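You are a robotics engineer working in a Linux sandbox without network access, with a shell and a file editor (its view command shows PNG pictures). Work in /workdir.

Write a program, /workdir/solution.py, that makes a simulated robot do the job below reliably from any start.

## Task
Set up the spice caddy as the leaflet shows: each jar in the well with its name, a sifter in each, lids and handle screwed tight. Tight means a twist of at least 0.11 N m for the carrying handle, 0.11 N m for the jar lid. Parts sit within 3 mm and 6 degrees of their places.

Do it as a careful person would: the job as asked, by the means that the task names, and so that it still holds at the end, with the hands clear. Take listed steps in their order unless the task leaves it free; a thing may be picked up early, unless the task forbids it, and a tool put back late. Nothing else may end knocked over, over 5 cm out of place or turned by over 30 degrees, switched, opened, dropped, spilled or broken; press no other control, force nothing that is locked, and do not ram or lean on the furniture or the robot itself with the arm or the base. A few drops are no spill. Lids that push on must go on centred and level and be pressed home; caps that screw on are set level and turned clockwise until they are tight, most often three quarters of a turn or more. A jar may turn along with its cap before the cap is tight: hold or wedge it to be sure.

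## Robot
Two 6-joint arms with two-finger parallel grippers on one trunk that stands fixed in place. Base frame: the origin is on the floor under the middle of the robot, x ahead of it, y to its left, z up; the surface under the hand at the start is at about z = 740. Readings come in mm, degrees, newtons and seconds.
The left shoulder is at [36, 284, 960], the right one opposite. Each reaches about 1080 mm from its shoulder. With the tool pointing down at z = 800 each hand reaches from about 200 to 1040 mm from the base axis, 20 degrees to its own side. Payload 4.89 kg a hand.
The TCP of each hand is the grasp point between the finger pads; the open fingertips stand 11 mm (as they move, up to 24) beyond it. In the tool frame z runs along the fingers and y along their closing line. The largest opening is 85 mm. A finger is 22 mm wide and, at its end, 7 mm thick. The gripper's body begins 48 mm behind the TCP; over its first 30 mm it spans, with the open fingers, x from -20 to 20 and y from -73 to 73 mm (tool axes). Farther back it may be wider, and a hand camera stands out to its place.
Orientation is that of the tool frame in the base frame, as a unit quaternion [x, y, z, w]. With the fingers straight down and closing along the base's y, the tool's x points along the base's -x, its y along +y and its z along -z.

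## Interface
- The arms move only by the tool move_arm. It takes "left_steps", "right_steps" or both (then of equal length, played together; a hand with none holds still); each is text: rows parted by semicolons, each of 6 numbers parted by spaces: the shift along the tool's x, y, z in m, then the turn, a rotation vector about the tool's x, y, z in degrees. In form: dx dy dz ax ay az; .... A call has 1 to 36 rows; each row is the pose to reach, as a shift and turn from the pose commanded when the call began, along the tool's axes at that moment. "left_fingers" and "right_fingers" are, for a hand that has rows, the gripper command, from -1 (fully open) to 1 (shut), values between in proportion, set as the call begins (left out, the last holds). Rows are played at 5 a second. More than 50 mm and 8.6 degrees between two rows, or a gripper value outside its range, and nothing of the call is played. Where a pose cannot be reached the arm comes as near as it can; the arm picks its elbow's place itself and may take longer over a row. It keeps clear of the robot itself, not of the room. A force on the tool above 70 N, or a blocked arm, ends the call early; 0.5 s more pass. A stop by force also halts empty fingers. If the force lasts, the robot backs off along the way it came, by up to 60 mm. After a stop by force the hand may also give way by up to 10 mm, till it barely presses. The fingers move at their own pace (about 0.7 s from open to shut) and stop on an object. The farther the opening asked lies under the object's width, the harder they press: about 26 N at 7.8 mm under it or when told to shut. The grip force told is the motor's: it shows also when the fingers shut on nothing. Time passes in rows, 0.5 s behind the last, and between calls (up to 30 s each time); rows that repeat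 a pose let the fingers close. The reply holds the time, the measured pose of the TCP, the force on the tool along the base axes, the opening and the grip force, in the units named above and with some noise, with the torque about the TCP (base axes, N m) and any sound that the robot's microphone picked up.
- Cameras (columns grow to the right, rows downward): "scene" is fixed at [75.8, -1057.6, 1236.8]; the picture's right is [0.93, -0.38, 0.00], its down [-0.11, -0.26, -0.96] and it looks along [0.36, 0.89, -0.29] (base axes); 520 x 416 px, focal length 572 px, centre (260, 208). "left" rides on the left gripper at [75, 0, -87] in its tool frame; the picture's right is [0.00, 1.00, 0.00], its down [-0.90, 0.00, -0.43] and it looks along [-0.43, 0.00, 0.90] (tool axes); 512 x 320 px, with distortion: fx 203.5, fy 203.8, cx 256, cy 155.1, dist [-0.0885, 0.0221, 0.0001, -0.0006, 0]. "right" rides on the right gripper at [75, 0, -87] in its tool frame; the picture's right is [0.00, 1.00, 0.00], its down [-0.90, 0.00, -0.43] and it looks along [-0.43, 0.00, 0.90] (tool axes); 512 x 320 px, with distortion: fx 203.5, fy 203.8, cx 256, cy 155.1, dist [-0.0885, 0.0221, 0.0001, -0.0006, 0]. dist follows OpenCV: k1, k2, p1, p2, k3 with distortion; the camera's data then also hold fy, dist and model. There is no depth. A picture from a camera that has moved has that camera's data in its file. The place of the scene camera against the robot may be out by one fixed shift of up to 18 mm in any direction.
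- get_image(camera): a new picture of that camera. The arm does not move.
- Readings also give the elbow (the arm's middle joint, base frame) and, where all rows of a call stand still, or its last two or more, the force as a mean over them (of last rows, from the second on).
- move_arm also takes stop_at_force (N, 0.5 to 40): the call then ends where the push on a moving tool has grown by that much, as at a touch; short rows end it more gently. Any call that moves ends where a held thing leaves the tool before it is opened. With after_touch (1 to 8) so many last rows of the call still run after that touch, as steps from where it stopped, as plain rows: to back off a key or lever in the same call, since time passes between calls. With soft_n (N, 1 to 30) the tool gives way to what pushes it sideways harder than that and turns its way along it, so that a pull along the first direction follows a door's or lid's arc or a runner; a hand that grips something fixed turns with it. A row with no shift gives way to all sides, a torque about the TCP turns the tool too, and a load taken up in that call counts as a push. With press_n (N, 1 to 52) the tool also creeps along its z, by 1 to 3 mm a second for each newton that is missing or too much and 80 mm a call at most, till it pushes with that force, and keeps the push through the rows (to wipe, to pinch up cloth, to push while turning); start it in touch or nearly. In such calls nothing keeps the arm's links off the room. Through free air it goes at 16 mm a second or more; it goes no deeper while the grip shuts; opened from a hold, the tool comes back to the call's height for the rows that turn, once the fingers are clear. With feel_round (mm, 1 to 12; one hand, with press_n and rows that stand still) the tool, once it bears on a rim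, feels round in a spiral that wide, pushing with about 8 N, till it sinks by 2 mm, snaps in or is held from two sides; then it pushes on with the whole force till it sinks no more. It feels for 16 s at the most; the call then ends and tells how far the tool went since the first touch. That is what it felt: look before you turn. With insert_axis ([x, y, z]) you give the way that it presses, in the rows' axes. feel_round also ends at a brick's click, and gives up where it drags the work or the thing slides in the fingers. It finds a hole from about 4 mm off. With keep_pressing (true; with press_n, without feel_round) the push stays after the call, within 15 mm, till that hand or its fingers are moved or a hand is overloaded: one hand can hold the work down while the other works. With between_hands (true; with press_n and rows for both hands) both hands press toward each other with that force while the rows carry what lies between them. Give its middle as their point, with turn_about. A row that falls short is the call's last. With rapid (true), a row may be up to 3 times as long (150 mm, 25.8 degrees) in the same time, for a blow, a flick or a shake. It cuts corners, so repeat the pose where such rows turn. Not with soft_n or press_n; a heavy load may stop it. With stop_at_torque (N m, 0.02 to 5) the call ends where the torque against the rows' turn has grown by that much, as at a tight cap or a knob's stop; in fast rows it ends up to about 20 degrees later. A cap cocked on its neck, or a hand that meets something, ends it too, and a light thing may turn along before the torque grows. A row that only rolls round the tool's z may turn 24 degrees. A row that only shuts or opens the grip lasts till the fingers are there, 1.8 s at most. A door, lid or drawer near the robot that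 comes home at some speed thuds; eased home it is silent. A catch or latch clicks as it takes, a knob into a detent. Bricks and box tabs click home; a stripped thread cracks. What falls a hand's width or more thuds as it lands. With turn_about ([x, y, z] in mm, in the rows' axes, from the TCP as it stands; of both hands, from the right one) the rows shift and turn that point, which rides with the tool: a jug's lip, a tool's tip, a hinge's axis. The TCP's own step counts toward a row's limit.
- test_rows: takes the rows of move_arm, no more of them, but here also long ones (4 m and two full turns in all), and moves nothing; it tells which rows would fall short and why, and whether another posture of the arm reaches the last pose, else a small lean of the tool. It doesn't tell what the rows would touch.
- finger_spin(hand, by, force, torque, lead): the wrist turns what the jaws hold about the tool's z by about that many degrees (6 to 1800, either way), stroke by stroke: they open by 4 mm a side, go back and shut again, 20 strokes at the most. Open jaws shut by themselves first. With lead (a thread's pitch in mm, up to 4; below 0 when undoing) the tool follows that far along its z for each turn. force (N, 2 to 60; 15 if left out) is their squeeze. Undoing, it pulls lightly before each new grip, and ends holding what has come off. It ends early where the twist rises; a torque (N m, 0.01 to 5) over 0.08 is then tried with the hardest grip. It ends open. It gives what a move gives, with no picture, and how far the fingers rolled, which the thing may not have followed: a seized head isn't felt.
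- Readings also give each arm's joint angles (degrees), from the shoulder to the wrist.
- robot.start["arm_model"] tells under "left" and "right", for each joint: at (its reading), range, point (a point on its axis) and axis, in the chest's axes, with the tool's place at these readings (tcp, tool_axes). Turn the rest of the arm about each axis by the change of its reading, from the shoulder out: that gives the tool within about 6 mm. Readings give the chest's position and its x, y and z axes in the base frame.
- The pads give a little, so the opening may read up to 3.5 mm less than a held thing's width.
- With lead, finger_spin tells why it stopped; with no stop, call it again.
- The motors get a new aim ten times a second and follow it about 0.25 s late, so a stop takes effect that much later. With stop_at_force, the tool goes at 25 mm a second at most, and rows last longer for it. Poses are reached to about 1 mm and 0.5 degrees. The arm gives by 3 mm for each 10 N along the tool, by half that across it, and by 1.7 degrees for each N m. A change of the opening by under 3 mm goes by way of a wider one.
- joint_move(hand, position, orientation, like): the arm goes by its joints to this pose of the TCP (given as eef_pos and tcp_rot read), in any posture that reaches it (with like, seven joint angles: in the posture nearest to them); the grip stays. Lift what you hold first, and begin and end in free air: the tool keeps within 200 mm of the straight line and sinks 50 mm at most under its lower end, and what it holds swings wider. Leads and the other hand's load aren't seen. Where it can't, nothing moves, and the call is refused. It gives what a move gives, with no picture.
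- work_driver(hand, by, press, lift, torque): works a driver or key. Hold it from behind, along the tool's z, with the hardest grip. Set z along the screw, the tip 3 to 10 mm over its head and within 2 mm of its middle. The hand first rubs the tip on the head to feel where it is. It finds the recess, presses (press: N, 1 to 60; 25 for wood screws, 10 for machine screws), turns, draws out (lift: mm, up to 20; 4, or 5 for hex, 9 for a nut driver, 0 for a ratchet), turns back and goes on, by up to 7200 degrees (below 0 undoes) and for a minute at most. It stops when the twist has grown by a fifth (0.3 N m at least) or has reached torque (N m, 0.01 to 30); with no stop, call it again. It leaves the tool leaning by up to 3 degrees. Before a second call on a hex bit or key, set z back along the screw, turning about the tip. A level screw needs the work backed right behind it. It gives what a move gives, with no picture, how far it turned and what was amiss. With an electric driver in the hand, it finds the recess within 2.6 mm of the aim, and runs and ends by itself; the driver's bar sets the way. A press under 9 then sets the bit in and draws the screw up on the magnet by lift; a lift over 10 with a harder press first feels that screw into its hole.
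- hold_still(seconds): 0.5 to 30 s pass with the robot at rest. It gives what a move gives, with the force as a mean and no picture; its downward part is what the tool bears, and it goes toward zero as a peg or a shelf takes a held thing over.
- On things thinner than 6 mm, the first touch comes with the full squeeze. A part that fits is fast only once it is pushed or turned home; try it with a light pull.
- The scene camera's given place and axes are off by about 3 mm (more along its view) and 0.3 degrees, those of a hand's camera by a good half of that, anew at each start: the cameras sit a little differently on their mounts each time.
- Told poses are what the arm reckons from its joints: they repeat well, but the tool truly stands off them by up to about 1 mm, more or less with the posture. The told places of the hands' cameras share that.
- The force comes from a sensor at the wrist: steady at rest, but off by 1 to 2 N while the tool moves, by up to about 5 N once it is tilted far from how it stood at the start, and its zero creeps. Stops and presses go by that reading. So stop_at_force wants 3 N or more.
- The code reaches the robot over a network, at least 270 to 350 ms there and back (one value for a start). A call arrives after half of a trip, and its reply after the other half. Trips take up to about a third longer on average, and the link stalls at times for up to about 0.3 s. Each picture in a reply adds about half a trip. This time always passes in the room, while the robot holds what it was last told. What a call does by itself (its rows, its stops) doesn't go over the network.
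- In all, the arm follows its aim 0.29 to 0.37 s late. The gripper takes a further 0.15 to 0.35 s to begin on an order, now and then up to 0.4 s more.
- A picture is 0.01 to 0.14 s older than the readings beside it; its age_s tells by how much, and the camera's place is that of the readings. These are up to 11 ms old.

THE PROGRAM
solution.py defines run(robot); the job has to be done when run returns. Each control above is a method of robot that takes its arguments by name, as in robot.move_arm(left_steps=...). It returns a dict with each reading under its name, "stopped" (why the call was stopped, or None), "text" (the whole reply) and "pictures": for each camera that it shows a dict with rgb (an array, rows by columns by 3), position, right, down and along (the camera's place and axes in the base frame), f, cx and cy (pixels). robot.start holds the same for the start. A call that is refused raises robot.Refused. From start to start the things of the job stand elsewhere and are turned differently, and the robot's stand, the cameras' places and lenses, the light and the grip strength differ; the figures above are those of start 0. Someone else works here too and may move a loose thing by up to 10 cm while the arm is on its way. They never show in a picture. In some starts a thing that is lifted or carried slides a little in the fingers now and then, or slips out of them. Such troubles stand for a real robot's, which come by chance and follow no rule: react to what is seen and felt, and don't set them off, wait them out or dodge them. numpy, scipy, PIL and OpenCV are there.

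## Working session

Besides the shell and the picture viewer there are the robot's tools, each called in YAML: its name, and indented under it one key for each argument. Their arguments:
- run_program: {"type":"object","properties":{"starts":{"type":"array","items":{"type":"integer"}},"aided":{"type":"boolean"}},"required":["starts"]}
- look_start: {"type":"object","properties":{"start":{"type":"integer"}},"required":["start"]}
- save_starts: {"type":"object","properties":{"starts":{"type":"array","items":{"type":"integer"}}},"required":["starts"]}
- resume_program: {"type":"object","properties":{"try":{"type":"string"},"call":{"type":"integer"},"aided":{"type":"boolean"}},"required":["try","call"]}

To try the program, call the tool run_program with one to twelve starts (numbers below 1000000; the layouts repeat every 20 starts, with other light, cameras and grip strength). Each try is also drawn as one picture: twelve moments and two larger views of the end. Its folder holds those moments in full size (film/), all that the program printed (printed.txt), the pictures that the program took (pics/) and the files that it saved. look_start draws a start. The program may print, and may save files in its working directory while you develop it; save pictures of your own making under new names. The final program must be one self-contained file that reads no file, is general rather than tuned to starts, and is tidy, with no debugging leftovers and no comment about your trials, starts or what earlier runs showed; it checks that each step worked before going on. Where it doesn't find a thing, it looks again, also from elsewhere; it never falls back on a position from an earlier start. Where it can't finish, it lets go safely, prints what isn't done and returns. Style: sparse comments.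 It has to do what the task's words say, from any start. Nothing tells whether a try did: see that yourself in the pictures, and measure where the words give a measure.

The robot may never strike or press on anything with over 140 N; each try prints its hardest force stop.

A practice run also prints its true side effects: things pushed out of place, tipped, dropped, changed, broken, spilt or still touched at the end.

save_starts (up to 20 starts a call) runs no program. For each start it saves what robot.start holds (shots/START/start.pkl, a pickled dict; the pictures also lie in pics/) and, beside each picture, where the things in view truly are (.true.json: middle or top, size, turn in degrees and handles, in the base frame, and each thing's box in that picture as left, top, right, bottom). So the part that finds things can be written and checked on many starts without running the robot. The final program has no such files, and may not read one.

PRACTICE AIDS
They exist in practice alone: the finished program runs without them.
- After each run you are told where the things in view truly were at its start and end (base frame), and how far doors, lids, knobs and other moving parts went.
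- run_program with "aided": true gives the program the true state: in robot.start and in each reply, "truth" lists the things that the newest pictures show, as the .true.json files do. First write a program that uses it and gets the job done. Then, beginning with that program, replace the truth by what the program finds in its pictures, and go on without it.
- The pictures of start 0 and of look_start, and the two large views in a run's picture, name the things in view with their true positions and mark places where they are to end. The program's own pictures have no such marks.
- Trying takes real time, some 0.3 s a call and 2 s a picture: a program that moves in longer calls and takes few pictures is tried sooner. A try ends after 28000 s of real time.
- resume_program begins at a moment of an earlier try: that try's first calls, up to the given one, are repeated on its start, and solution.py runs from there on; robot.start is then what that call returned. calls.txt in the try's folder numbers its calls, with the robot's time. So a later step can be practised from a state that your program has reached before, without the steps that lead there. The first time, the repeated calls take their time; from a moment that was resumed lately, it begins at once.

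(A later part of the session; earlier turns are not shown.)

run_program:
  starts: [7,9,10,12,13,15,17,19]
  aided: true

```text
start 7: the program ran to its end; ended at 1316 s after 574 calls; force stops 0; side effects: none; picture: runs/029_start7/film.png
truly, at the start (base frame, mm): spice caddy middle [540.0, 51.0, 772.0], turned -146.0 degrees; paprika jar middle [922.0, -220.0, 762.0], turned -163.0 degrees; sifter insert middle [520.0, 232.0, 747.0], turned -145.0 degrees; chives jar middle [805.0, 98.0, 802.0], turned 117.0 degrees; sifter insert middle [677.0, 282.0, 759.0], turned 79.0 degrees; garlic jar middle [636.0, 500.0, 762.0], turned -90.0 degrees; sifter insert middle [533.0, 417.0, 753.0], turned -119.0 degrees; pepper jar middle [620.0, 273.0, 802.0], turned -178.0 degrees; sifter insert middle [536.0, 307.0, 754.0], turned 96.0 degrees; carrying handle middle [551.0, -110.0, 827.0], turned 111.0 degrees; jar lid middle [709.0, -301.0, 759.0], turned 80.0 degrees; jar lid middle [601.0, -175.0, 764.0], turned 159.0 degrees; jar lid middle [766.0, -226.0, 764.0], turned 144.0 degrees; jar lid middle [639.0, -251.0, 764.0], turned -174.0 degrees; short walnut board middle [685.0, 75.0, 752.0], turned -90.0 degrees; spice caddy leaflet middle [961.0, 28.0, 873.0], turned -90.0 degrees
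truly, at the end (base frame, mm): spice caddy middle [538.0, 52.0, 772.0], turned -146.0 degrees; paprika jar middle [639.0, 123.0, 815.0], turned -147.0 degrees; chives jar middle [578.0, 81.0, 811.0], turned -58.0 degrees; garlic jar middle [492.0, 23.0, 806.0], turned 123.0 degrees; pepper jar middle [431.0, -18.0, 802.0], turned 123.0 degrees; carrying handle middle [532.0, 52.0, 860.0], turned -156.0 degrees; jar lid middle [637.0, 123.0, 864.0], turned 96.0 degrees; jar lid middle [489.0, 23.0, 855.0], turned 91.0 degrees; jar lid middle [428.0, -18.0, 851.0], turned 140.0 degrees; jar lid middle [575.0, 81.0, 860.0], turned -81.0 degrees
Setback: the sifter slipped out of the fingers.
Setback: the sifter slipped out of the fingers.
Setback: the lid slipped out of the fingers.
Setback: the lid does not sit well in the fingers.
The spice caddy is set up.

start 9: the program ran to its end; ended at 2081 s after 862 calls; force stops 0; side effects: none; picture: runs/029_start9/film.png
truly, at the start (base frame, mm): spice caddy middle [599.0, -29.0, 775.0], turned 93.0 degrees; paprika jar middle [710.0, 124.0, 802.0], turned 58.0 degrees; sifter insert middle [754.0, 200.0, 759.0], turned -67.0 degrees; chives jar middle [738.0, -170.0, 802.0], turned -115.0 degrees; sifter insert middle [485.0, 321.0, 753.0], turned 119.0 degrees; garlic jar middle [624.0, 411.0, 762.0], turned -118.0 degrees; sifter insert middle [600.0, 193.0, 759.0], turned -132.0 degrees; pepper jar middle [717.0, -11.0, 802.0], turned -54.0 degrees; sifter insert middle [484.0, 121.0, 754.0], turned -118.0 degrees; carrying handle middle [580.0, -268.0, 827.0], turned 58.0 degrees; jar lid middle [487.0, -221.0, 761.0], turned -90.0 degrees; jar lid middle [482.0, -341.0, 760.0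], turned -33.0 degrees; jar lid middle [464.0, -31.0, 752.0], turned -30.0 degrees; jar lid middle [741.0, -342.0, 764.0], turned -20.0 degrees; short walnut board middle [635.0, -25.0, 752.0], turned -90.0 degrees
truly, at the end (base frame, mm): spice caddy middle [599.0, -28.0, 775.0], turned 93.0 degrees; paprika jar middle [606.0, -154.0, 812.0], turned 93.0 degrees; sifter insert middle [754.0, 200.0, 759.0], turned -67.0 degrees; chives jar middle [602.0, -79.0, 812.0], turned 3.0 degrees; sifter insert middle [483.0, 321.0, 753.0], turned 120.0 degrees; garlic jar middle [720.0, 53.0, 802.0], turned -80.0 degrees; sifter insert middle [600.0, 27.0, 769.0], turned -166.0 degrees; pepper jar middle [599.0, 233.0, 802.0], turned -80.0 degrees; sifter insert middle [479.0, 123.0, 750.0], turned -125.0 degrees; carrying handle middle [599.0, -28.0, 863.0], turned 51.0 degrees; jar lid middle [486.0, -222.0, 761.0], turned -90.0 degrees; jar lid middle [481.0, -341.0, 759.0], turned -34.0 degrees; jar lid middle [464.0, -31.0, 752.0], turned -30.0 degrees; jar lid middle [742.0, -342.0, 764.0], turned -20.0 degrees
Setback: the chives jar slipped out of the fingers.
Setback: the pepper jar slipped out of the fingers.
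Setback: the sifter slipped out of the fingers.
Setback: the sifter was not gripped squarely.
Setback: the garlic jar does not go in.
Setback: the garlic jar does not go in.
Setback: the garlic jar does not go in.
Setback: the garlic jar does not go in.
Setback: the garlic jar does not go in.
Setback: the garlic jar does not go in.
Setback: the garlic jar does not go in.
Not done: put the garlic jar in its well; put the pepper jar in its well; put a sifter in the garlic jar; put a sifter in the chives jar; put a sifter in the pepper jar; put a sifter in the paprika jar; set a lid on the garlic jar; set a lid on the pepper jar; tighten the lid of the garlic jar; tighten the lid of the pepper jar; set a lid on the chives jar; set a lid on the paprika jar; tighten the lid of the chives jar; tighten the lid of the paprika jar.

start 10: the program ran to its end; ended at 866 s after 379 calls; force stops 0; side effects: none; picture: runs/029_start10/film.png
truly, at the start (base frame, mm): spice caddy middle [625.0, -25.0, 775.0], turned -90.0 degrees; paprika jar middle [470.0, 117.0, 762.0], turned -9.0 degrees; sifter insert middle [765.0, 89.0, 759.0], turned 26.0 degrees; chives jar middle [466.0, 48.0, 762.0], turned -49.0 degrees; sifter insert middle [765.0, 232.0, 759.0], turned -148.0 degrees; garlic jar middle [794.0, -146.0, 802.0], turned 2.0 degrees; sifter insert middle [513.0, 152.0, 747.0], turned -142.0 degrees; pepper jar middle [645.0, 257.0, 802.0], turned -34.0 degrees; sifter insert middle [535.0, 218.0, 753.0], turned -118.0 degrees; carrying handle middle [464.0, -136.0, 753.0], turned 84.0 degrees; jar lid middle [553.0, -248.0, 764.0], turned 45.0 degrees; jar lid middle [521.0, -342.0, 752.0], turned -16.0 degrees; jar lid middle [652.0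, -398.0, 760.0], turned -152.0 degrees; jar lid middle [841.0, -353.0, 759.0], turned -126.0 degrees; short walnut board middle [685.0, -25.0, 752.0], turned -90.0 degrees
truly, at the end (base frame, mm): spice caddy middle [625.0, -25.0, 775.0], turned -90.0 degrees; paprika jar middle [625.0, 100.0, 812.0], turned 90.0 degrees; sifter insert middle [625.0, 26.0, 863.0], turned -30.0 degrees; chives jar middle [625.0, 26.0, 812.0], turned 90.0 degrees; sifter insert middle [626.0, -76.0, 863.0], turned -78.0 degrees; garlic jar middle [625.0, -76.0, 812.0], turned 90.0 degrees; sifter insert middle [690.0, 558.0, 747.0], turned 55.0 degrees; pepper jar middle [626.0, -150.0, 812.0], turned 0.0 degrees; sifter insert middle [626.0, -150.0, 863.0], turned -124.0 degrees; carrying handle middle [625.0, -25.0, 863.0], turned 16.0 degrees; jar lid middle [554.0, -248.0, 764.0], turned 46.0 degrees; jar lid middle [521.0, -342.0, 752.0], turned -16.0 degrees; jar lid middle [652.0, -398.0, 759.0], turned -153.0 degrees; jar lid middle [841.0, -353.0, 759.0], turned -126.0 degrees
Setback: the sifter slipped out of the fingers.
Setback: the sifter slipped out of the fingers.
Setback: the sifter could not be reached.
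Setback: the sifter could not be reached.
Setback: the sifter could not be reached.
Setback: the sifter could not be reached.
Setback: the sifter could not be reached.
Setback: the sifter could not be reached.
Not done: put a sifter in the paprika jar; set a lid on the garlic jar; set a lid on the pepper jar; tighten the lid of the garlic jar; tighten the lid of the pepper jar; set a lid on the chives jar; set a lid on the paprika jar; tighten the lid of the chives jar; tighten the lid of the paprika jar.

start 12: the program ran to its end; ended at 1985 s after 979 calls; force stops 0; side effects: caddy lid3 on the floor; picture: runs/029_start12/film.png
truly, at the start (base frame, mm): spice caddy middle [521.0, 104.0, 771.0], turned -138.0 degrees; paprika jar middle [548.0, 294.0, 802.0], turned 152.0 degrees; sifter insert middle [679.0, 428.0, 759.0], turned 146.0 degrees; chives jar middle [927.0, -173.0, 762.0], turned 161.0 degrees; sifter insert middle [620.0, 496.0, 753.0], turned 167.0 degrees; garlic jar middle [765.0, 411.0, 802.0], turned -136.0 degrees; sifter insert middle [678.0, 272.0, 759.0], turned 7.0 degrees; pepper jar middle [788.0, 155.0, 802.0], turned 150.0 degrees; sifter insert middle [763.0, 494.0, 754.0], turned -48.0 degrees; carrying handle middle [672.0, -74.0, 827.0], turned 159.0 degrees; jar lid middle [570.0, -74.0, 764.0], turned 115.0 degrees; jar lid middle [666.0, -156.0, 764.0], turned 107.0 degrees; jar lid middle [746.0, -249.0, 759.0], turned -132.0 degrees; jar lid middle [518.0, -188.0, 752.0], turned 165.0 degrees; short walnut board middle [685.0, 125.0, 752.0], turned -90.0 degrees; spice caddy leaflet middle [949.0, 142.0, 873.0], turned -93.0 degrees
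truly, at the end (base frame, mm): spice caddy middle [518.0, 105.0, 771.0], turned -138.0 degrees; paprika jar middle [608.0, 190.0, 813.0], turned 132.0 degrees; sifter insert middle [605.0, 190.0, 864.0], turned -149.0 degrees; chives jar middle [554.0, 141.0, 810.0], turned -48.0 degrees; garlic jar middle [477.0, 70.0, 805.0], turned -139.0 degrees; pepper jar middle [422.0, 20.0, 802.0], turned 130.0 degrees; carrying handle middle [513.0, 105.0, 859.0], turned 94.0 degrees; jar lid middle [474.0, 70.0, 854.0], turned 20.0 degrees; jar lid middle [420.0, 20.0, 851.0], turned -28.0 degrees; jar lid middle [551.0, 141.0, 862.0], turned -163.0 degrees; jar lid middle [64.0, 712.0, 12.0], turned 71.0 degrees
Setback: the sifter slipped out of the fingers.
Setback: the sifter slipped out of the fingers.
Setback: the lid does not sit well in the fingers.
Setback: the lid slipped out of the fingers.
Setback: the lid was not found.
Setback: the lid is not where it was.
Setback: the lid was not found.
Setback: the lid is not where it was.
Setback: the lid is not where it was.
Setback: the lid was not found.
Not done: set a lid on the paprika jar; tighten the lid of the chives jar; tighten the lid of the paprika jar.

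start 13: the program crashed; ended at 954 s after 475 calls; force stops 0; side effects: none; picture: runs/029_start13/film.png
truly, at the start (base frame, mm): spice caddy middle [486.0, 94.0, 772.0], turned 48.0 degrees; paprika jar middle [812.0, -172.0, 790.0], turned -46.0 degrees; sifter insert middle [694.0, 79.0, 759.0], turned 168.0 degrees; chives jar middle [684.0, 154.0, 802.0], turned -137.0 degrees; sifter insert middle [648.0, 347.0, 759.0], turned 132.0 degrees; garlic jar middle [670.0, 229.0, 802.0], turned -147.0 degrees; sifter insert middle [483.0, 394.0, 754.0], turned 52.0 degrees; pepper jar middle [748.0, 353.0, 802.0], turned -21.0 degrees; sifter insert middle [566.0, 426.0, 759.0], turned -156.0 degrees; carrying handle middle [599.0, -113.0, 827.0], turned -91.0 degrees; jar lid middle [487.0, -235.0, 759.0], turned 65.0 degrees; jar lid middle [687.0, -272.0, 758.0], turned 154.0 degrees; jar lid middle [746.0, -17.0, 764.0], turned 44.0 degrees; jar lid middle [538.0, -160.0, 764.0], turned -73.0 degrees; short walnut board middle [635.0, 107.0, 752.0], turned -89.0 degrees
truly, at the end (base frame, mm): spice caddy middle [485.0, 94.0, 772.0], turned 47.0 degrees; paprika jar middle [398.0, 2.0, 803.0], turned -133.0 degrees; sifter insert middle [513.0, 133.0, 861.0], turned 25.0 degrees; chives jar middle [448.0, 56.0, 806.0], turned -42.0 degrees; sifter insert middle [541.0, 157.0, 804.0], turned -27.0 degrees; garlic jar middle [517.0, 133.0, 811.0], turned 138.0 degrees; sifter insert middle [564.0, 186.0, 865.0], turned -96.0 degrees; pepper jar middle [568.0, 186.0, 814.0], turned 47.0 degrees; sifter insert middle [445.0, 56.0, 857.0], turned -143.0 degrees; carrying handle middle [480.0, 94.0, 859.0], turned -148.0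 degrees; jar lid middle [487.0, -235.0, 759.0], turned 65.0 degrees; jar lid middle [687.0, -272.0, 758.0], turned 154.0 degrees; jar lid middle [746.0, -17.0, 764.0], turned 44.0 degrees; jar lid middle [538.0, -160.0, 764.0], turned -73.0 degrees; short walnut board middle [635.0, 108.0, 752.0], turned -89.0 degrees; red napkin middle [479.0, -619.0, 759.0], its own corners [[529.0, -684.0, 741.0], [543.0, -566.0, 742.0], [456.0, -495.0, 741.0], [420.0, -743.0, 741.0]], 32% lying open
Setback: the sifter slipped out of the fingers.
Setback: the garlic jar is not where it was.
Setback: the garlic jar is not where it was.
Setback: the garlic jar is not where it was.
Traceback (most recent call last):
  File "solution.py", line 2199, in run
    try: job.work();job.withdraw()
         ~~~~~~~~^^
  File "solution.py", line 2139, in work
    method(*arguments)
    ~~~~~~^^^^^^^^^^^^
  File "solution.py", line 1895, in fit_in
    return self.find_part(loose)
           ~~~~~~~~~~~~~~^^^^^^^
  File "solution.py", line 1426, in find_part
    aside = grid((450, 740), [world.limits[0, 1] - 90], [TABLE_Z]) if choices[0].is_disc else []
                                                                      ~~~~~~~^^^
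IndexError: list index out of range

start 15: the program ran to its end; ended at 2156 s after 1042 calls; force stops 0; side effects: caddy lid3 on the floor; picture: runs/029_start15/film.png
truly, at the start (base frame, mm): spice caddy middle [602.0, 46.0, 773.0], turned -117.0 degrees; paprika jar middle [855.0, -14.0, 802.0], turned -45.0 degrees; sifter insert middle [744.0, 395.0, 753.0], turned 66.0 degrees; chives jar middle [846.0, -174.0, 802.0], turned -93.0 degrees; sifter insert middle [614.0, 364.0, 759.0], turned 123.0 degrees; garlic jar middle [637.0, 264.0, 802.0], turned -163.0 degrees; sifter insert middle [569.0, 284.0, 747.0], turned -152.0 degrees; pepper jar middle [822.0, 158.0, 802.0], turned -103.0 degrees; sifter insert middle [770.0, 334.0, 759.0], turned -117.0 degrees; carrying handle middle [743.0, -243.0, 827.0], turned -104.0 degrees; jar lid middle [773.0, -3.0, 764.0], turned 119.0 degrees; jar lid middle [687.0, -369.0, 752.0], turned -125.0 degrees; jar lid middle [659.0, -181.0, 764.0], turned 0.0 degrees; jar lid middle [920.0, -245.0, 752.0], turned -31.0 degrees; short walnut board middle [735.0, 25.0, 752.0], turned -90.0 degrees
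truly, at the end (base frame, mm): spice caddy middle [598.0, 48.0, 773.0], turned -117.0 degrees; paprika jar middle [652.0, 160.0, 814.0], turned -117.0 degrees; chives jar middle [618.0, 94.0, 811.0], turned 63.0 degrees; garlic jar middle [572.0, 1.0, 807.0], turned -118.0 degrees; sifter insert middle [648.0, 160.0, 864.0], turned 2.0 degrees; pepper jar middle [538.0, -64.0, 805.0], turned -118.0 degrees; carrying handle middle [591.0, 48.0, 860.0], turned -138.0 degrees; jar lid middle [568.0, 1.0, 856.0], turned 46.0 degrees; jar lid middle [534.0, -64.0, 853.0], turned -147.0 degrees; jar lid middle [614.0, 94.0, 864.0], turned -143.0 degrees; jar lid middle [159.0, 380.0, 12.0], turned 122.0 degrees
Setback: the sifter slipped out of the fingers.
Setback: the sifter could not be reached.
Setback: the sifter slipped out of the fingers.
Setback: the lid does not sit well in the fingers.
Setback: the lid slipped out of the fingers.
Setback: the lid was not found.
Setback: the lid was not found.
Setback: the lid was not found.
Setback: the lid was not found.
Setback: the lid was not found.
Setback: the lid was not found.
Setback: the lid was not found.
Not done: set a lid on the paprika jar; tighten the lid of the chives jar; tighten the lid of the paprika jar.

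start 17: the program ran to its end; ended at 1084 s after 452 calls; force stops 0; side effects: none; picture: runs/029_start17/film.png
truly, at the start (base frame, mm): spice caddy middle [552.0, 147.0, 775.0], turned -96.0 degrees; paprika jar middle [793.0, 155.0, 802.0], turned 127.0 degrees; sifter insert middle [650.0, 517.0, 747.0], turned 55.0 degrees; chives jar middle [669.0, 75.0, 802.0], turned -17.0 degrees; sifter insert middle [683.0, 323.0, 759.0], turned 3.0 degrees; garlic jar middle [694.0, 222.0, 802.0], turned -173.0 degrees; sifter insert middle [808.0, 286.0, 759.0], turned 130.0 degrees; pepper jar middle [778.0, 384.0, 802.0], turned 50.0 degrees; sifter insert middle [585.0, 501.0, 750.0], turned -79.0 degrees; carrying handle middle [653.0, 146.0, 827.0], turned 73.0 degrees; jar lid middle [654.0, -29.0, 764.0], turned -79.0 degrees; jar lid middle [762.0, -188.0, 764.0], turned 78.0 degrees; jar lid middle [787.0, -102.0, 764.0], turned -142.0 degrees; jar lid middle [599.0, -147.0, 764.0], turned 57.0 degrees; short walnut board middle [685.0, 125.0, 752.0], turned -90.0 degrees
truly, at the end (base frame, mm): spice caddy middle [572.0, 146.0, 775.0], turned -90.0 degrees; paprika jar middle [598.0, 404.0, 802.0], turned -180.0 degrees; sifter insert middle [440.0, 206.0, 841.0], turned -176.0 degrees; chives jar middle [440.0, 206.0, 790.0], turned 80.0 degrees; sifter insert middle [782.0, 358.0, 759.0], turned 91.0 degrees; garlic jar middle [572.0, 95.0, 812.0], turned -90.0 degrees; sifter insert middle [572.0, 95.0, 863.0], turned -161.0 degrees; pepper jar middle [571.0, 21.0, 812.0], turned -1.0 degrees; sifter insert middle [571.0, 20.0, 863.0], turned -174.0 degrees; carrying handle middle [572.0, 146.0, 863.0], turned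 32.0 degrees; jar lid middle [654.0, -29.0, 764.0], turned -79.0 degrees; jar lid middle [762.0, -188.0, 764.0], turned 78.0 degrees; jar lid middle [787.0, -102.0, 764.0], turned -143.0 degrees; jar lid middle [599.0, -147.0, 764.0], turned 57.0 degrees
Setback: the sifter slipped out of the fingers.
Setback: the sifter slipped out of the fingers.
Setback: the sifter was not gripped squarely.
Setback: the sifter could not be reached.
Setback: the left arm was stopped (stopped in row 3 (left hand): the arm was blocked; the commanded pose is now the measured one).
Setback: the left arm was stopped (stopped in row 2 (left hand): the arm was blocked (forearm on something outside); the commanded pose is now the measured one).
Setback: the left arm was stopped (stopped in row 3 (left hand): the arm was blocked (forearm on something outside); the commanded pose is now the measured one).
Setback: the left arm was stopped (stopped in row 1 (left hand): the arm was blocked (forearm on something outside); the commanded pose is now the measured one).
Setback: the left arm was stopped (stopped in row 2 (left hand): the arm was blocked (forearm on something outside); the commanded pose is now the measured one).
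Setback: the left arm was stopped (stopped in row 3 (left hand): the arm was blocked (forearm on something outside); the commanded pose is now the measured one).
Setback: the left arm was stopped (stopped in row 1 (left hand): the arm was blocked (forearm on something outside); the commanded pose is now the measured one).
Setback: the left arm was stopped (stopped in row 1 (left hand): the arm was blocked (forearm on something outside); the commanded pose is now the measured one).
Not done: put the chives jar in its well; put the paprika jar in its well; put a sifter in the chives jar; put a sifter in the paprika jar; set a lid on the garlic jar; set a lid on the pepper jar; tighten the lid of the garlic jar; tighten the lid of the pepper jar; set a lid on the chives jar; set a lid on the paprika jar; tighten the lid of the chives jar; tighten the lid of the paprika jar.

start 19: the program ran to its end; ended at 1496 s after 686 calls; force stops 0; side effects: none; picture: runs/029_start19/film.png
truly, at the start (base frame, mm): spice caddy middle [545.0, -32.0, 773.0], turned 144.0 degrees; paprika jar middle [745.0, -70.0, 802.0], turned -90.0 degrees; sifter insert middle [571.0, 195.0, 759.0], turned -113.0 degrees; chives jar middle [767.0, -141.0, 802.0], turned -14.0 degrees; sifter insert middle [556.0, 297.0, 759.0], turned 71.0 degrees; garlic jar middle [779.0, 98.0, 802.0], turned 21.0 degrees; sifter insert middle [683.0, 139.0, 759.0], turned -115.0 degrees; pepper jar middle [699.0, 437.0, 762.0], turned -158.0 degrees; sifter insert middle [795.0, 189.0, 759.0], turned -161.0 degrees; carrying handle middle [761.0, -248.0, 827.0], turned -147.0 degrees; jar lid middle [556.0, -246.0, 764.0], turned 1.0 degrees; jar lid middle [533.0, -322.0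, 760.0], turned 90.0 degrees; jar lid middle [598.0, -416.0, 752.0], turned 1.0 degrees; jar lid middle [806.0, 3.0, 764.0], turned -77.0 degrees; short walnut board middle [685.0, -25.0, 752.0], turned -90.0 degrees
truly, at the end (base frame, mm): spice caddy middle [543.0, -32.0, 772.0], turned 143.0 degrees; paprika jar middle [641.0, -107.0, 815.0], turned -38.0 degrees; chives jar middle [582.0, -63.0, 811.0], turned 52.0 degrees; garlic jar middle [499.0, -1.0, 806.0], turned -38.0 degrees; pepper jar middle [440.0, 42.0, 802.0], turned -127.0 degrees; carrying handle middle [537.0, -32.0, 860.0], turned -90.0 degrees; jar lid middle [495.0, -1.0, 855.0], turned -114.0 degrees; jar lid middle [437.0, 42.0, 851.0], turned 5.0 degrees; jar lid middle [638.0, -107.0, 864.0], turned 157.0 degrees; jar lid middle [579.0, -63.0, 860.0], turned -50.0 degrees
Setback: the sifter slipped out of the fingers.
Setback: the sifter slipped out of the fingers.
Setback: the lid slipped out of the fingers.
Setback: the lid does not sit well in the fingers.
The spice caddy is set up.
```

```bash
cd /workdir; tail -3 /tmp/ev4.txt; grep -c BAD /tmp/ev4.txt; grep -E "BAD|NOG" /tmp/ev4.txt | cut -c1-20 | tr '\n' ';'; echo; cat dev/lg.sh; grep -n INJECT runs/029_start13/log.txt; awk '/INJECT/{f=1} f' runs/029_start13/log.txt | grep -v " pic \|^ *[0-9]*     " | cut -c1-170 | head -60
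```

```text
BAD 64 027_start6/state148 handle at [-79.00 -20.00  13.00] tilt 91 none
BAD 66 027_start8/state195 handle at [ 137.00 -148.00  -30.00] tilt 92 none
NOG 69 027_start9/state63 handle at [-26.00  66.00 -23.00] tilt 87 err 2 tilt 87 grips 0 (22s) 55
9
NOG 6 022_start59/st;BAD 17 026_start2/st;BAD 18 026_start3/st;BAD 25 027_start11/s;BAD 26 027_start11/s;BAD 44 027_start17/s;BAD 47 027_start17/s;BAD 53 027_start20/s;BAD 64 027_start6/st;BAD 66 027_start8/st;NOG 69 027_start9/st;
#!/bin/bash
# lg.sh run from to [grep -v pattern]
awk -v a=$2 -v b=$3 '$1>=a && $1<=b' /workdir/runs/$1/log.txt | sed -E "s/the force on the tool changed by as much as was asked.*/FORCE/; s/the torque grew by.*/TORQUE/; s/np.float64//g; s/\['(left|right)_fingers'\]/fing/; s/ +/ /g; s/\[ /[/g; s/stopped in row //; s/\((left|right) hand\)//; s/\['stop_at_(force|torque)'\]/\1/; s/\[\]$//" | grep -Ev "${4:-zzzz}" | cut -c1-${5:-200}
203:  333 INJECT drop sifter 92.49671244049485 123.2587486119703
  333 INJECT drop sifter 92.49671244049485 123.2587486119703
  338 SETBACK the sifter slipped out of the fingers
  338 STEP put a sifter in the garlic jar
  350 track_caddy [ 1.8  1.0 -1.5] [ 0.0 -0.1  0.4] 0.54 3517
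  350 seated sifter [-4.2  2.0 -0.0] [0.0 0.0 0.0] -0.02
  350   TRUE seated sifter [541.0, 158.0, 805.0] err [19.3 28.3 58.7] tilt 3.6/66 yaw 47.7/-29
  350 seated sifter [-1.2  4.7 -0.0] [0.0 0.0 0.0] 0.00
  350   TRUE seated sifter [541.0, 158.0, 805.0] err [19.3 32.3 58.7] tilt 3.6/66 yaw 47.7/-29
  350 seated sifter [-5.0 -0.8 -0.0] [0.0 0.0 0.0] 0.05
  350   TRUE seated sifter [541.0, 158.0, 805.0] err [20.9 25.9 58.7] tilt 3.6/66 yaw 47.7/-29
  350 seated sifter [ 1.8  1.0 -0.0] [0.0 0.0 0.0] 0.00
  350   TRUE seated sifter [541.0, 158.0, 805.0] err [-25.6 -22.7  55.7] tilt 3.6/66 yaw 47.7/-29
  350 seated sifter [-2.5  1.7 -0.0] [0.0 0.0 0.0] 0.01
  350   TRUE seated sifter [541.0, 158.0, 805.0] err [-29.0 -25.3  55.5] tilt 3.6/66 yaw 47.7/-29
  350 seated sifter [-0.5 -0.5  0.0] [0.0 0.0 0.0] 0.07
  350   TRUE seated sifter [541.0, 158.0, 805.0] err [-26.0 -25.3  55.7] tilt 3.6/66 yaw 47.7/-29
  350 seated sifter [ 1.8  0.3 -0.0] [0.0 0.0 0.0] 0.02
  350   TRUE seated sifter [541.0, 158.0, 805.0] err [ -95.0 -100.0   51.2] tilt 3.6/66 yaw 47.7/-29
  350 seated sifter [ 3.0  3.3 -0.0] [0.0 0.0 0.0] 0.09
  350   TRUE seated sifter [541.0, 158.0, 805.0] err [-96.4 -97.1  51.1] tilt 3.6/66 yaw 47.7/-29
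  350 seated sifter [ 4.0 -0.5 -0.0] [0.0 0.0 0.0] 0.03
  350   TRUE seated sifter [541.0, 158.0, 805.0] err [-92.9 -98.9  51.3] tilt 3.6/66 yaw 47.7/-29
  350 seated sifter [ 2.0  1.5 -0.0] [0.0 0.0 0.0] 0.04
  350   TRUE seated sifter [541.0, 158.0, 805.0] err [-145.5 -153.7   47.9] tilt 3.6/66 yaw 47.7/-29
  350 seated sifter [-5.0 -5.0 -0.0] [0.0 0.0 0.0] -0.00
  350   TRUE seated sifter [541.0, 158.0, 805.0] err [-145.4 -163.3   47.9] tilt 3.6/66 yaw 47.7/-29
  350 seated sifter [-5.0 -5.0 -0.0] [0.0 0.0 0.0] 0.05
  350   TRUE seated sifter [541.0, 158.0, 805.0] err [-145.4 -163.3   47.9] tilt 3.6/66 yaw 47.7/-29
  350 locate sifter 0.10 0.23 False [  0.4   0.7   0.6 538.8 152.8 798.8]
  350   TRUE inspect sifter [541.0, 158.0, 805.0] err [-2.2 -5.2 -6.2] tilt 55.9/66 yaw 60.8/-29
  350 STEP put a sifter in the garlic jar
  350 plan_pick pepper jar left -57 70.0 tilt 4
  366 track pepper jar [-1.2 -1.5 -0.0] 0.38
  366   TRUE pick pepper jar [568.0, 187.0, 814.0] err [-1.3 -0.4 -1.0] tilt 3.6/4 yaw -42.5/-42
  376 grip pepper jar [0.0 0.1 0.1] [ 0.1 -0.2  0.0] ['0.53', '0.54', '0.38']
  376   TRUE held pepper jar [567.0, 188.0, 859.0] err [-1.4 -1.6 -0.6] tilt 3.7/4 yaw -132.6/-43
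  382 grip pepper jar [0.1 0.0 0.1] [0.0 0.2 0.0] ['0.58', '0.58', '0.58']
  382   TRUE held pepper jar [662.0, 286.0, 838.0] err [-2.1 -1.2 -1.2] tilt 0.5/1 yaw -139.8/-50
  388 put_aside pepper jar [660.0 284.0 802.0] [ 0.0 -0.0  1.0] left 4.6
  391 plan_pick garlic jar left 26 70.0 tilt 4
  399 track garlic jar [-0.5  0.9  0.0] 0.00
  399   search garlic jar [-0.5  0.9  0.0] 0.00
  408 track_caddy [0.3 0.0 0.2] [ 0.2 -0.1 -0.0] 0.59 2461
  408 seated garlic jar [ 0.2  1.3 -0.5] [-0.0  0.0 -0.2] 0.12
  408   TRUE seated garlic jar [518.0, 133.0, 811.0] err [49.4 56.0  2.1] tilt 3.8/4 yaw 47.5/138
  408 seated garlic jar [1.6 0.7 0.4] [-0.0  0.0 -0.1] 0.21
  408   TRUE seated garlic jar [518.0, 133.0, 811.0] err [50.6 56.7  3.1] tilt 3.7/4 yaw 47.6/138
  408 seated garlic jar [-0.1 -1.0 -0.2] [ 0.0 -0.0  0.2] 0.08
  408   TRUE seated garlic jar [518.0, 133.0, 811.0] err [50.8 54.2  2.5] tilt 3.7/4 yaw 47.9/138
  408 seated garlic jar [-0.4  0.5 -0.3] [-0.0  0.1  0.0] 0.47
  408   TRUE seated garlic jar [518.0, 133.0, 811.0] err [-0.2  0.4 -1.2] tilt 3.7/4 yaw 47.7/138
  408 seated garlic jar [ 0.2  0.6 -0.3] [0.0 0.0 0.0] 0.42
  408   TRUE seated garlic jar [518.0, 133.0, 811.0] err [ 0.1  0.9 -1.1] tilt 3.7/4 yaw 47.7/138
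  408 seated garlic jar [-0.1  0.6 -0.0] [-0.0 -0.0 -0.0] 0.43
  408   TRUE seated garlic jar [518.0, 133.0, 811.0] err [-0.1  0.7 -0.9] tilt 3.8/4 yaw 47.7/138
  408 SETBACK the garlic jar is not where it was
  408 STEP put the pepper jar in its well
  416 track_caddy [ 0.1  0.0 -0.0] [-0.1 -0.0  0.1] 0.55 3031
  416 seated sifter [-5.0  3.5 -0.0] [0.0 0.0 0.0] 0.04
  416   TRUE seated sifter [541.0, 158.0, 805.0] err [17.8 28.6 59.1] tilt 3.8/65 yaw 47.8/-29
```

```bash
cd /workdir; awk '/INJECT/{f++} f>1' runs/029_start17/log.txt | grep -v " pic \|track_caddy" | grep -v "^ *[0-9]*     .*\[\]$" | cut -c1-200 | head -60
```

```text
  692 INJECT drop sifter -94.08114473890424 127.44180361246396
  697 SETBACK the sifter slipped out of the fingers
  697 STEP put a sifter in the paprika jar
  706 seated sifter [ 2.8 -5.0 -0.0] [0.0 0.0 0.0] 0.06
  706   TRUE seated sifter [580.0, 236.0, 805.0] err [-10.5  33.3  58.0] tilt 0.4/133 yaw -90.5/-132
  706 seated sifter [-4.3 -2.5 -0.0] [0.0 0.0 0.0] 0.04
  706   TRUE seated sifter [580.0, 236.0, 805.0] err [-8.0 40.3 58.0] tilt 0.4/133 yaw -90.5/-132
  706 seated sifter [ 5.0 -2.5 -0.0] [0.0 0.0 0.0] 0.04
  706   TRUE seated sifter [580.0, 236.0, 805.0] err [-8.1 31.0 57.9] tilt 0.4/133 yaw -90.5/-132
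  706 locate sifter 0.10 0.34 False [ -0.1   0.3   1.0 581.4 233.9 801.2]
  706   TRUE inspect sifter [580.0, 236.0, 805.0] err [ 1.4 -2.1 -3.8] tilt 16.5/133 yaw 55.7/-132
  706 STEP put a sifter in the paprika jar
  706 plan_pick paprika jar left -58 70.0 tilt 0
  718 track paprika jar [-0.8 -1.1 -0.0] 0.38
  718   TRUE pick paprika jar [573.0, 272.0, 812.0] err [ 0.4 -0.9 -0.1] tilt 0.4/0 yaw 0.4/179
  728 grip paprika jar [-0.6  0.1  0.3] [ 0.0 -0.9  0.0] ['0.59', '0.60', '0.41']
  728   TRUE held paprika jar [573.0, 272.0, 857.0] err [ 0.7 -1.3 -0.1] tilt 0.4/0 yaw -89.9/180
  735 grip paprika jar [-0.0  0.0  0.1] [0.0 0.1 0.0] ['0.59', '0.60', '0.40']
  735   TRUE held paprika jar [599.0, 405.0, 837.0] err [ 0.4 -0.5 -0.2] tilt 0.1/0 yaw -80.0/-171
  741     left ['stop_at_force'] [599.1 403.7 844.9] F [-0.1  0.0  0.9] Tz 0.010 w 44.0 31.9 ["stopped in row 9 (left hand): the force on the tool changed by as much as was asked; the commanded pose n
  741 put_aside paprika jar [600.0 404.0 802.0] [0.0 0.0 1.0] left 5.1
  744 plan_pick sifter left -21 61.0 tilt 17
  748 track sifter [ 0.6 -1.7 -0.0] 0.07
  748   TRUE pick sifter [580.0, 239.0, 795.0] err [ 2.0 -6.8  6.2] tilt 16.5/180 yaw 54.8/-123
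  748 side sifter 0.01
  748 plan_pick chives jar left 27 70.0 tilt 0
  754 track chives jar [-0.8 -1.2  0.0] 0.17
  754   TRUE pick chives jar [572.0, 198.0, 812.0] err [ 0.7 -1.0 -0.3] tilt 0.4/0 yaw -91.6/179
  764 grip chives jar [-0.5  0.0 -0.1] [ 0.0 -0.7 -0.0] ['0.42', '0.43', '0.34']
  764   TRUE held chives jar [573.0, 197.0, 856.0] err [ 0.8 -0.8  0.3] tilt 0.6/0 yaw -91.6/179
  771 grip chives jar [ 0.0  0.0 -0.1] [ 0.0 -0.1 -0.0] ['0.42', '0.42', '0.35']
  771   TRUE held chives jar [439.0, 205.0, 825.0] err [ 0.8 -0.7 -0.5] tilt 0.1/0 yaw -100.1/171
  777     left ['stop_at_force'] [440.0 203.9 836.7] F [-0.1 -0.2  1.1] Tz 0.010 w 44.4 31.3 ["stopped in row 9 (left hand): the force on the tool changed by as much as was asked; the commanded pose n
  777 put_aside chives jar [440.0 204.0 790.0] [ 0.0 -0.0  1.0] left 4.7
  780 plan_pick sifter left 140 61.0 tilt 163
  785 track sifter [-1.8  4.1 -0.0] 0.09
  785   search sifter [-1.8  4.1 -0.0] 0.09
  794 seated sifter [0.5 3.8 0.0] [0.0 0.0 0.0] -0.04
  794   TRUE seated sifter [580.0, 239.0, 795.0] err [ -2.4 -41.0  67.5] tilt 0.3/180 yaw -90.6/-123
  794 seated sifter [-4.8 -4.5  0.0] [0.0 0.0 0.0] 0.04
  794   TRUE seated sifter [580.0, 239.0, 795.0] err [-10.6 -35.7  67.5] tilt 0.3/180 yaw -90.6/-123
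  794 seated sifter [1.7 2.5 0.0] [0.0 0.0 0.0] 0.01
  794   TRUE seated sifter [580.0, 239.0, 795.0] err [ -3.7 -42.3  67.5] tilt 0.3/180 yaw -90.6/-123
  794 seated sifter [5.0 5.0 0.0] [0.0 0.0 0.0] -0.01
  794   TRUE seated sifter [580.0, 239.0, 795.0] err [-0.5 28.5 67.4] tilt 0.3/180 yaw -90.6/-123
  794 seated sifter [ 1.7 -3.2  0.0] [0.0 0.0 0.0] -0.06
  794   TRUE seated sifter [580.0, 239.0, 795.0] err [-8.7 31.8 67.4] tilt 0.3/180 yaw -90.6/-123
  794 seated sifter [-5.0  2.0  0.0] [0.0 0.0 0.0] -0.00
  794   TRUE seated sifter [580.0, 239.0, 795.0] err [-3.4 38.5 67.4] tilt 0.3/180 yaw -90.6/-123
  794 locate sifter 0.38 0.55 [  0.1  -0.3  -1.0 580.0 239.7 801.2] [ -0.0  -0.0   1.0 581.0 238.8 789.7]
  794   TRUE inspect sifter [580.0, 239.0, 795.0] err [0.0 0.7 6.2] tilt 163.5/180 yaw -122.6/-123
  794 plan_pick sifter left 139 61.0 tilt 163
  809 track sifter [-0.6  1.4 -0.0] 0.30
  809   TRUE pick sifter [580.0, 239.0, 795.0] err [-0.5  2.0  6.2] tilt 163.5/180 yaw -122.1/-123
  817 SETBACK the sifter was not gripped squarely
  817 STEP put the chives jar in its well
  827 seated sifter [-0.8  1.2  0.0] [0.0 0.0 0.0] -0.04
  827   TRUE seated sifter [580.0, 239.0, 795.0] err [ -5.1 -40.0  67.7] tilt 0.2/180 yaw -90.6/-123
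  827 seated sifter [ 3.7 -5.0  0.0] [0.0 0.0 0.0] -0.11
  827   TRUE seated sifter [580.0, 239.0, 795.0] err [-11.4 -44.4  67.7] tilt 0.2/180 yaw -90.6/-123
```

```bash
cd /workdir; X="seated| pic |track_caddy|fing \["; dev/lg.sh 029_start17 817 900 "$X" 220 | head -40; echo; dev/lg.sh 029_start13 408 960 "$X|TRUE|stop_at|grip|track" 120 | head -70
```

```text
 817 SETBACK the sifter was not gripped squarely
 817 STEP put the chives jar in its well
 827 locate sifter 0.36 0.51 [0.1 -0.3 -1.0 579.6 239.1 801.2] [-0.1 -0.0 1.0 580.7 238.7 789.8]
 827 TRUE inspect sifter [580.0, 239.0, 795.0] err [-0.4 0.1 6.2] tilt 163.5/180 yaw -121.1/-123
 827 STEP put the chives jar in its well
 827 plan_pick chives jar left -62 70.0 tilt 0
 840 track chives jar [-0.7 1.6 0.0] 0.05
 840 search chives jar [1.3 1.1 -0.0] 0.08
 840 TRUE pick chives jar [440.0, 205.0, 790.0] err [1.3 0.1 0.0] tilt 0.0/0 yaw 81.3/171
 846 left force [440.9 205.2 832.7] F [0.0 -0.2 0.7] Tz 0.000 w 70.0 0.0 
 850 plan_place chives jar clear 9.8
 854 TRUE hover caddy [572.0, 146.0, 775.0] err [-0.1 -0.4 2.0] tilt 0.1/0 yaw -90.6/-90
 854 grip chives jar [-0.4 0.1 -0.0] [0.0 0.0 0.0] ['0.41', '0.42', '0.33']
 854 TRUE held chives jar [573.0, 200.0, 862.0] err [0.2 -0.7 0.3] tilt 0.4/0 yaw -90.3/90
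 854 plan_place chives jar clear 9.7
 862 left force [572.6 197.0 854.6] F [-0.1 0.0 1.2] Tz 0.010 w 44.0 31.8 ["13 : FORCE
 862 insert chives jar [-0.6 0.0 0.0] short -1.2
 866 STEP put the paprika jar in its well
 866 plan_pick paprika jar left -62 70.0 tilt 0
 871 track paprika jar [0.1 1.0 -0.0] 0.27
 871 TRUE pick paprika jar [599.0, 405.0, 802.0] err [1.1 -0.0 0.0] tilt 0.0/0 yaw -80.3/-170
 876 left force [599.4 405.6 844.7] F [0.0 -0.2 0.8] Tz 0.010 w 70.0 0.1 
 880 plan_place paprika jar clear 13.6
 882 TRUE hover caddy [572.0, 146.0, 775.0] err [0.6 0.4 0.3] tilt 0.6/0 yaw -90.5/-90
 882 grip paprika jar [-0.4 0.1 0.5] [0.0 -0.0 0.0] ['0.58', '0.59', '0.39']
 882 TRUE held paprika jar [573.0, 271.0, 862.0] err [1.3 0.5 -0.0] tilt 0.3/0 yaw -0.5/180
 882 plan_place paprika jar clear 13.8
 888 left force [573.7 271.9 887.6] F [-0.3 0.2 -0.5] Tz -0.010 w 44.0 31.7 ["3 : FORCE
 888 insert paprika jar [-0.6 0.0 0.0] short 31.3
 893 left force [573.1 271.9 855.2] F [-0.2 0.0 1.1] Tz 0.000 w 44.0 31.7 ["13 : FORCE
 893 insert paprika jar [0.4 0.0 0.0] short -1.1
 897 STEP put a sifter in the paprika jar
 897 plan_pick chives jar left 27 70.0 tilt 0

 408 SETBACK the garlic jar is not where it was
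 408 STEP put the pepper jar in its well
 416 locate sifter 0.23 0.25 [0.4 0.7 0.6 540.5 154.9 798.8] [0.4 0.6 0.7 538.5 154.9 803.6]
 416 STEP put the pepper jar in its well
 416 plan_pick pepper jar left -60 70.0 tilt 0
 434 left force [662.7 284.8 844.3] F [-0.1 -0.3 0.8] Tz 0.010 w 70.4 0.0 
 438 plan_place pepper jar clear 13.6
 442 plan_place pepper jar clear 13.9
 449 left force [566.5 186.9 861.9] F [-0.2 0.3 1.8] Tz -0.020 w 44.0 28.2 ["13 : FORCE
 449 rocked 0.0 0.2
 449 insert pepper jar [-0.6 0.0 0.0] short 0.0
 453 STEP put a sifter in the garlic jar
 453 plan_pick pepper jar left -57 70.0 tilt 4
 467 left force [564.9 186.6 855.3] F [-0.2 -0.2 0.7] Tz 0.020 w 70.4 0.1 
 484 left force [660.2 284.5 844.0] F [-0.2 0.2 1.1] Tz 0.010 w 44.0 29.3 ["9 : FORCE
 484 put_aside pepper jar [660.0 284.0 802.1] [0.0 -0.0 1.0] left 4.5
 487 plan_pick garlic jar left 26 70.0 tilt 4
 495 search garlic jar [-0.8 2.1 0.0] 0.00
 504 SETBACK the garlic jar is not where it was
 504 STEP put the pepper jar in its well
 504 STEP put the pepper jar in its well
 504 plan_pick pepper jar left -60 70.0 tilt 0
 514 left force [661.4 285.8 844.4] F [0.2 0.2 0.7] Tz 0.010 w 70.4 0.0 
 518 plan_place pepper jar clear 13.6
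 522 plan_place pepper jar clear 13.8
 529 left force [565.9 186.7 856.2] F [-0.7 0.2 0.5] Tz 0.000 w 44.0 28.0 ["13 : FORCE
 529 rocked 1.2 -0.3
 529 insert pepper jar [-0.6 0.0 0.0] short 1.2
 533 STEP put a sifter in the garlic jar
 538 plan_pick sifter right -62 61.0 tilt 0
 545 side sifter 0.56
 549 right force [693.7 79.7 783.0] F [-0.1 0.5 0.6] Tz 0.030 w 61.6 0.0 
 553 plan_place sifter clear 13.4
 560 plan_place sifter clear 14.1
 565 right force [512.5 132.6 885.6] F [-0.4 -0.4 0.6] Tz 0.040 w 35.2 29.1 ["7 : FORCE
 565 rocked 0.1 0.8
 565 insert sifter [-0.6 0.0 0.0] short 0.1
 569 STEP put a sifter in the chives jar
 576 plan_pick sifter left -62 61.0 tilt 0
 581 side sifter 0.48
 585 left force [566.5 425.5 783.1] F [0.2 0.5 0.9] Tz 0.010 w 61.2 0.0 
 588 plan_place sifter clear 13.4
 594 plan_place sifter clear 13.6
 600 left force [444.7 56.6 880.5] F [-0.5 0.2 1.3] Tz 0.010 w 34.8 28.7 ["7 : FORCE
 600 rocked -1.1 0.9
 600 insert sifter [-0.6 0.0 0.0] short -1.1
 604 STEP put a sifter in the pepper jar
 604 plan_pick sifter left -29 61.0 tilt 38
 611 side sifter 0.60
 615 left force [479.8 394.1 778.0] F [-0.9 -0.3 0.3] Tz 0.010 w 61.6 0.1 
 630 left force [433.5 383.5 767.3] F [1.7 0.4 1.9] Tz 0.040 w 34.8 29.2 ["9 : FORCE
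 630 put_aside sifter [420.0 384.0 747.0] [0.0 -0.0 1.0] left 4.4
 634 plan_pick sifter left -62 61.0 tilt 0
 637 side sifter 0.52
 641 left force [420.4 383.8 771.0] F [0.3 0.2 0.5] Tz 0.040 w 61.6 0.0 
 645 plan_place sifter clear 19.2
 649 plan_place sifter clear 19.2
 654 left force [565.1 186.1 887.6] F [-0.5 0.8 1.3] Tz 0.010 w 34.8 28.7 ["7 : FORCE
 654 rocked 1.0 0.5
 654 insert sifter [-0.6 0.0 0.0] short 1.0
 658 STEP put a sifter in the paprika jar
 679 find_caddy [484.0 95.3 784.5] 0.54 6969
 679 found [('caddy', [484, 95, 785], 4), ('lid', [486, -234, 759], 21), ('lid', [686, -271, 757], 17), ('lid', [746, -1
 715 found [('caddy', [484, 95, 785], 4), ('lid', [486, -234, 759], 21), ('lid', [686, -271, 757], 17), ('lid', [746, -1
 727 locate sifter 0.10 0.00 False [0.8 -0.7 0.0 384.2 11.9 790.4]
 738 locate sifter 0.10 0.19 False [0.8 0.6 -0.2 539.4 155.9 804.7]
 738 STEP put a sifter in the paprika jar
 738 plan_pick pepper jar left -57 70.0 tilt 4
 756 left force [566.9 188.5 855.5] F [-0.6 0.0 1.2] Tz 0.020 w 70.4 0.0 
 773 left force [663.6 287.0 843.5] F [-0.1 -0.1 1.4] Tz 0.020 w 44.0 28.5 ["9 : FORCE
```

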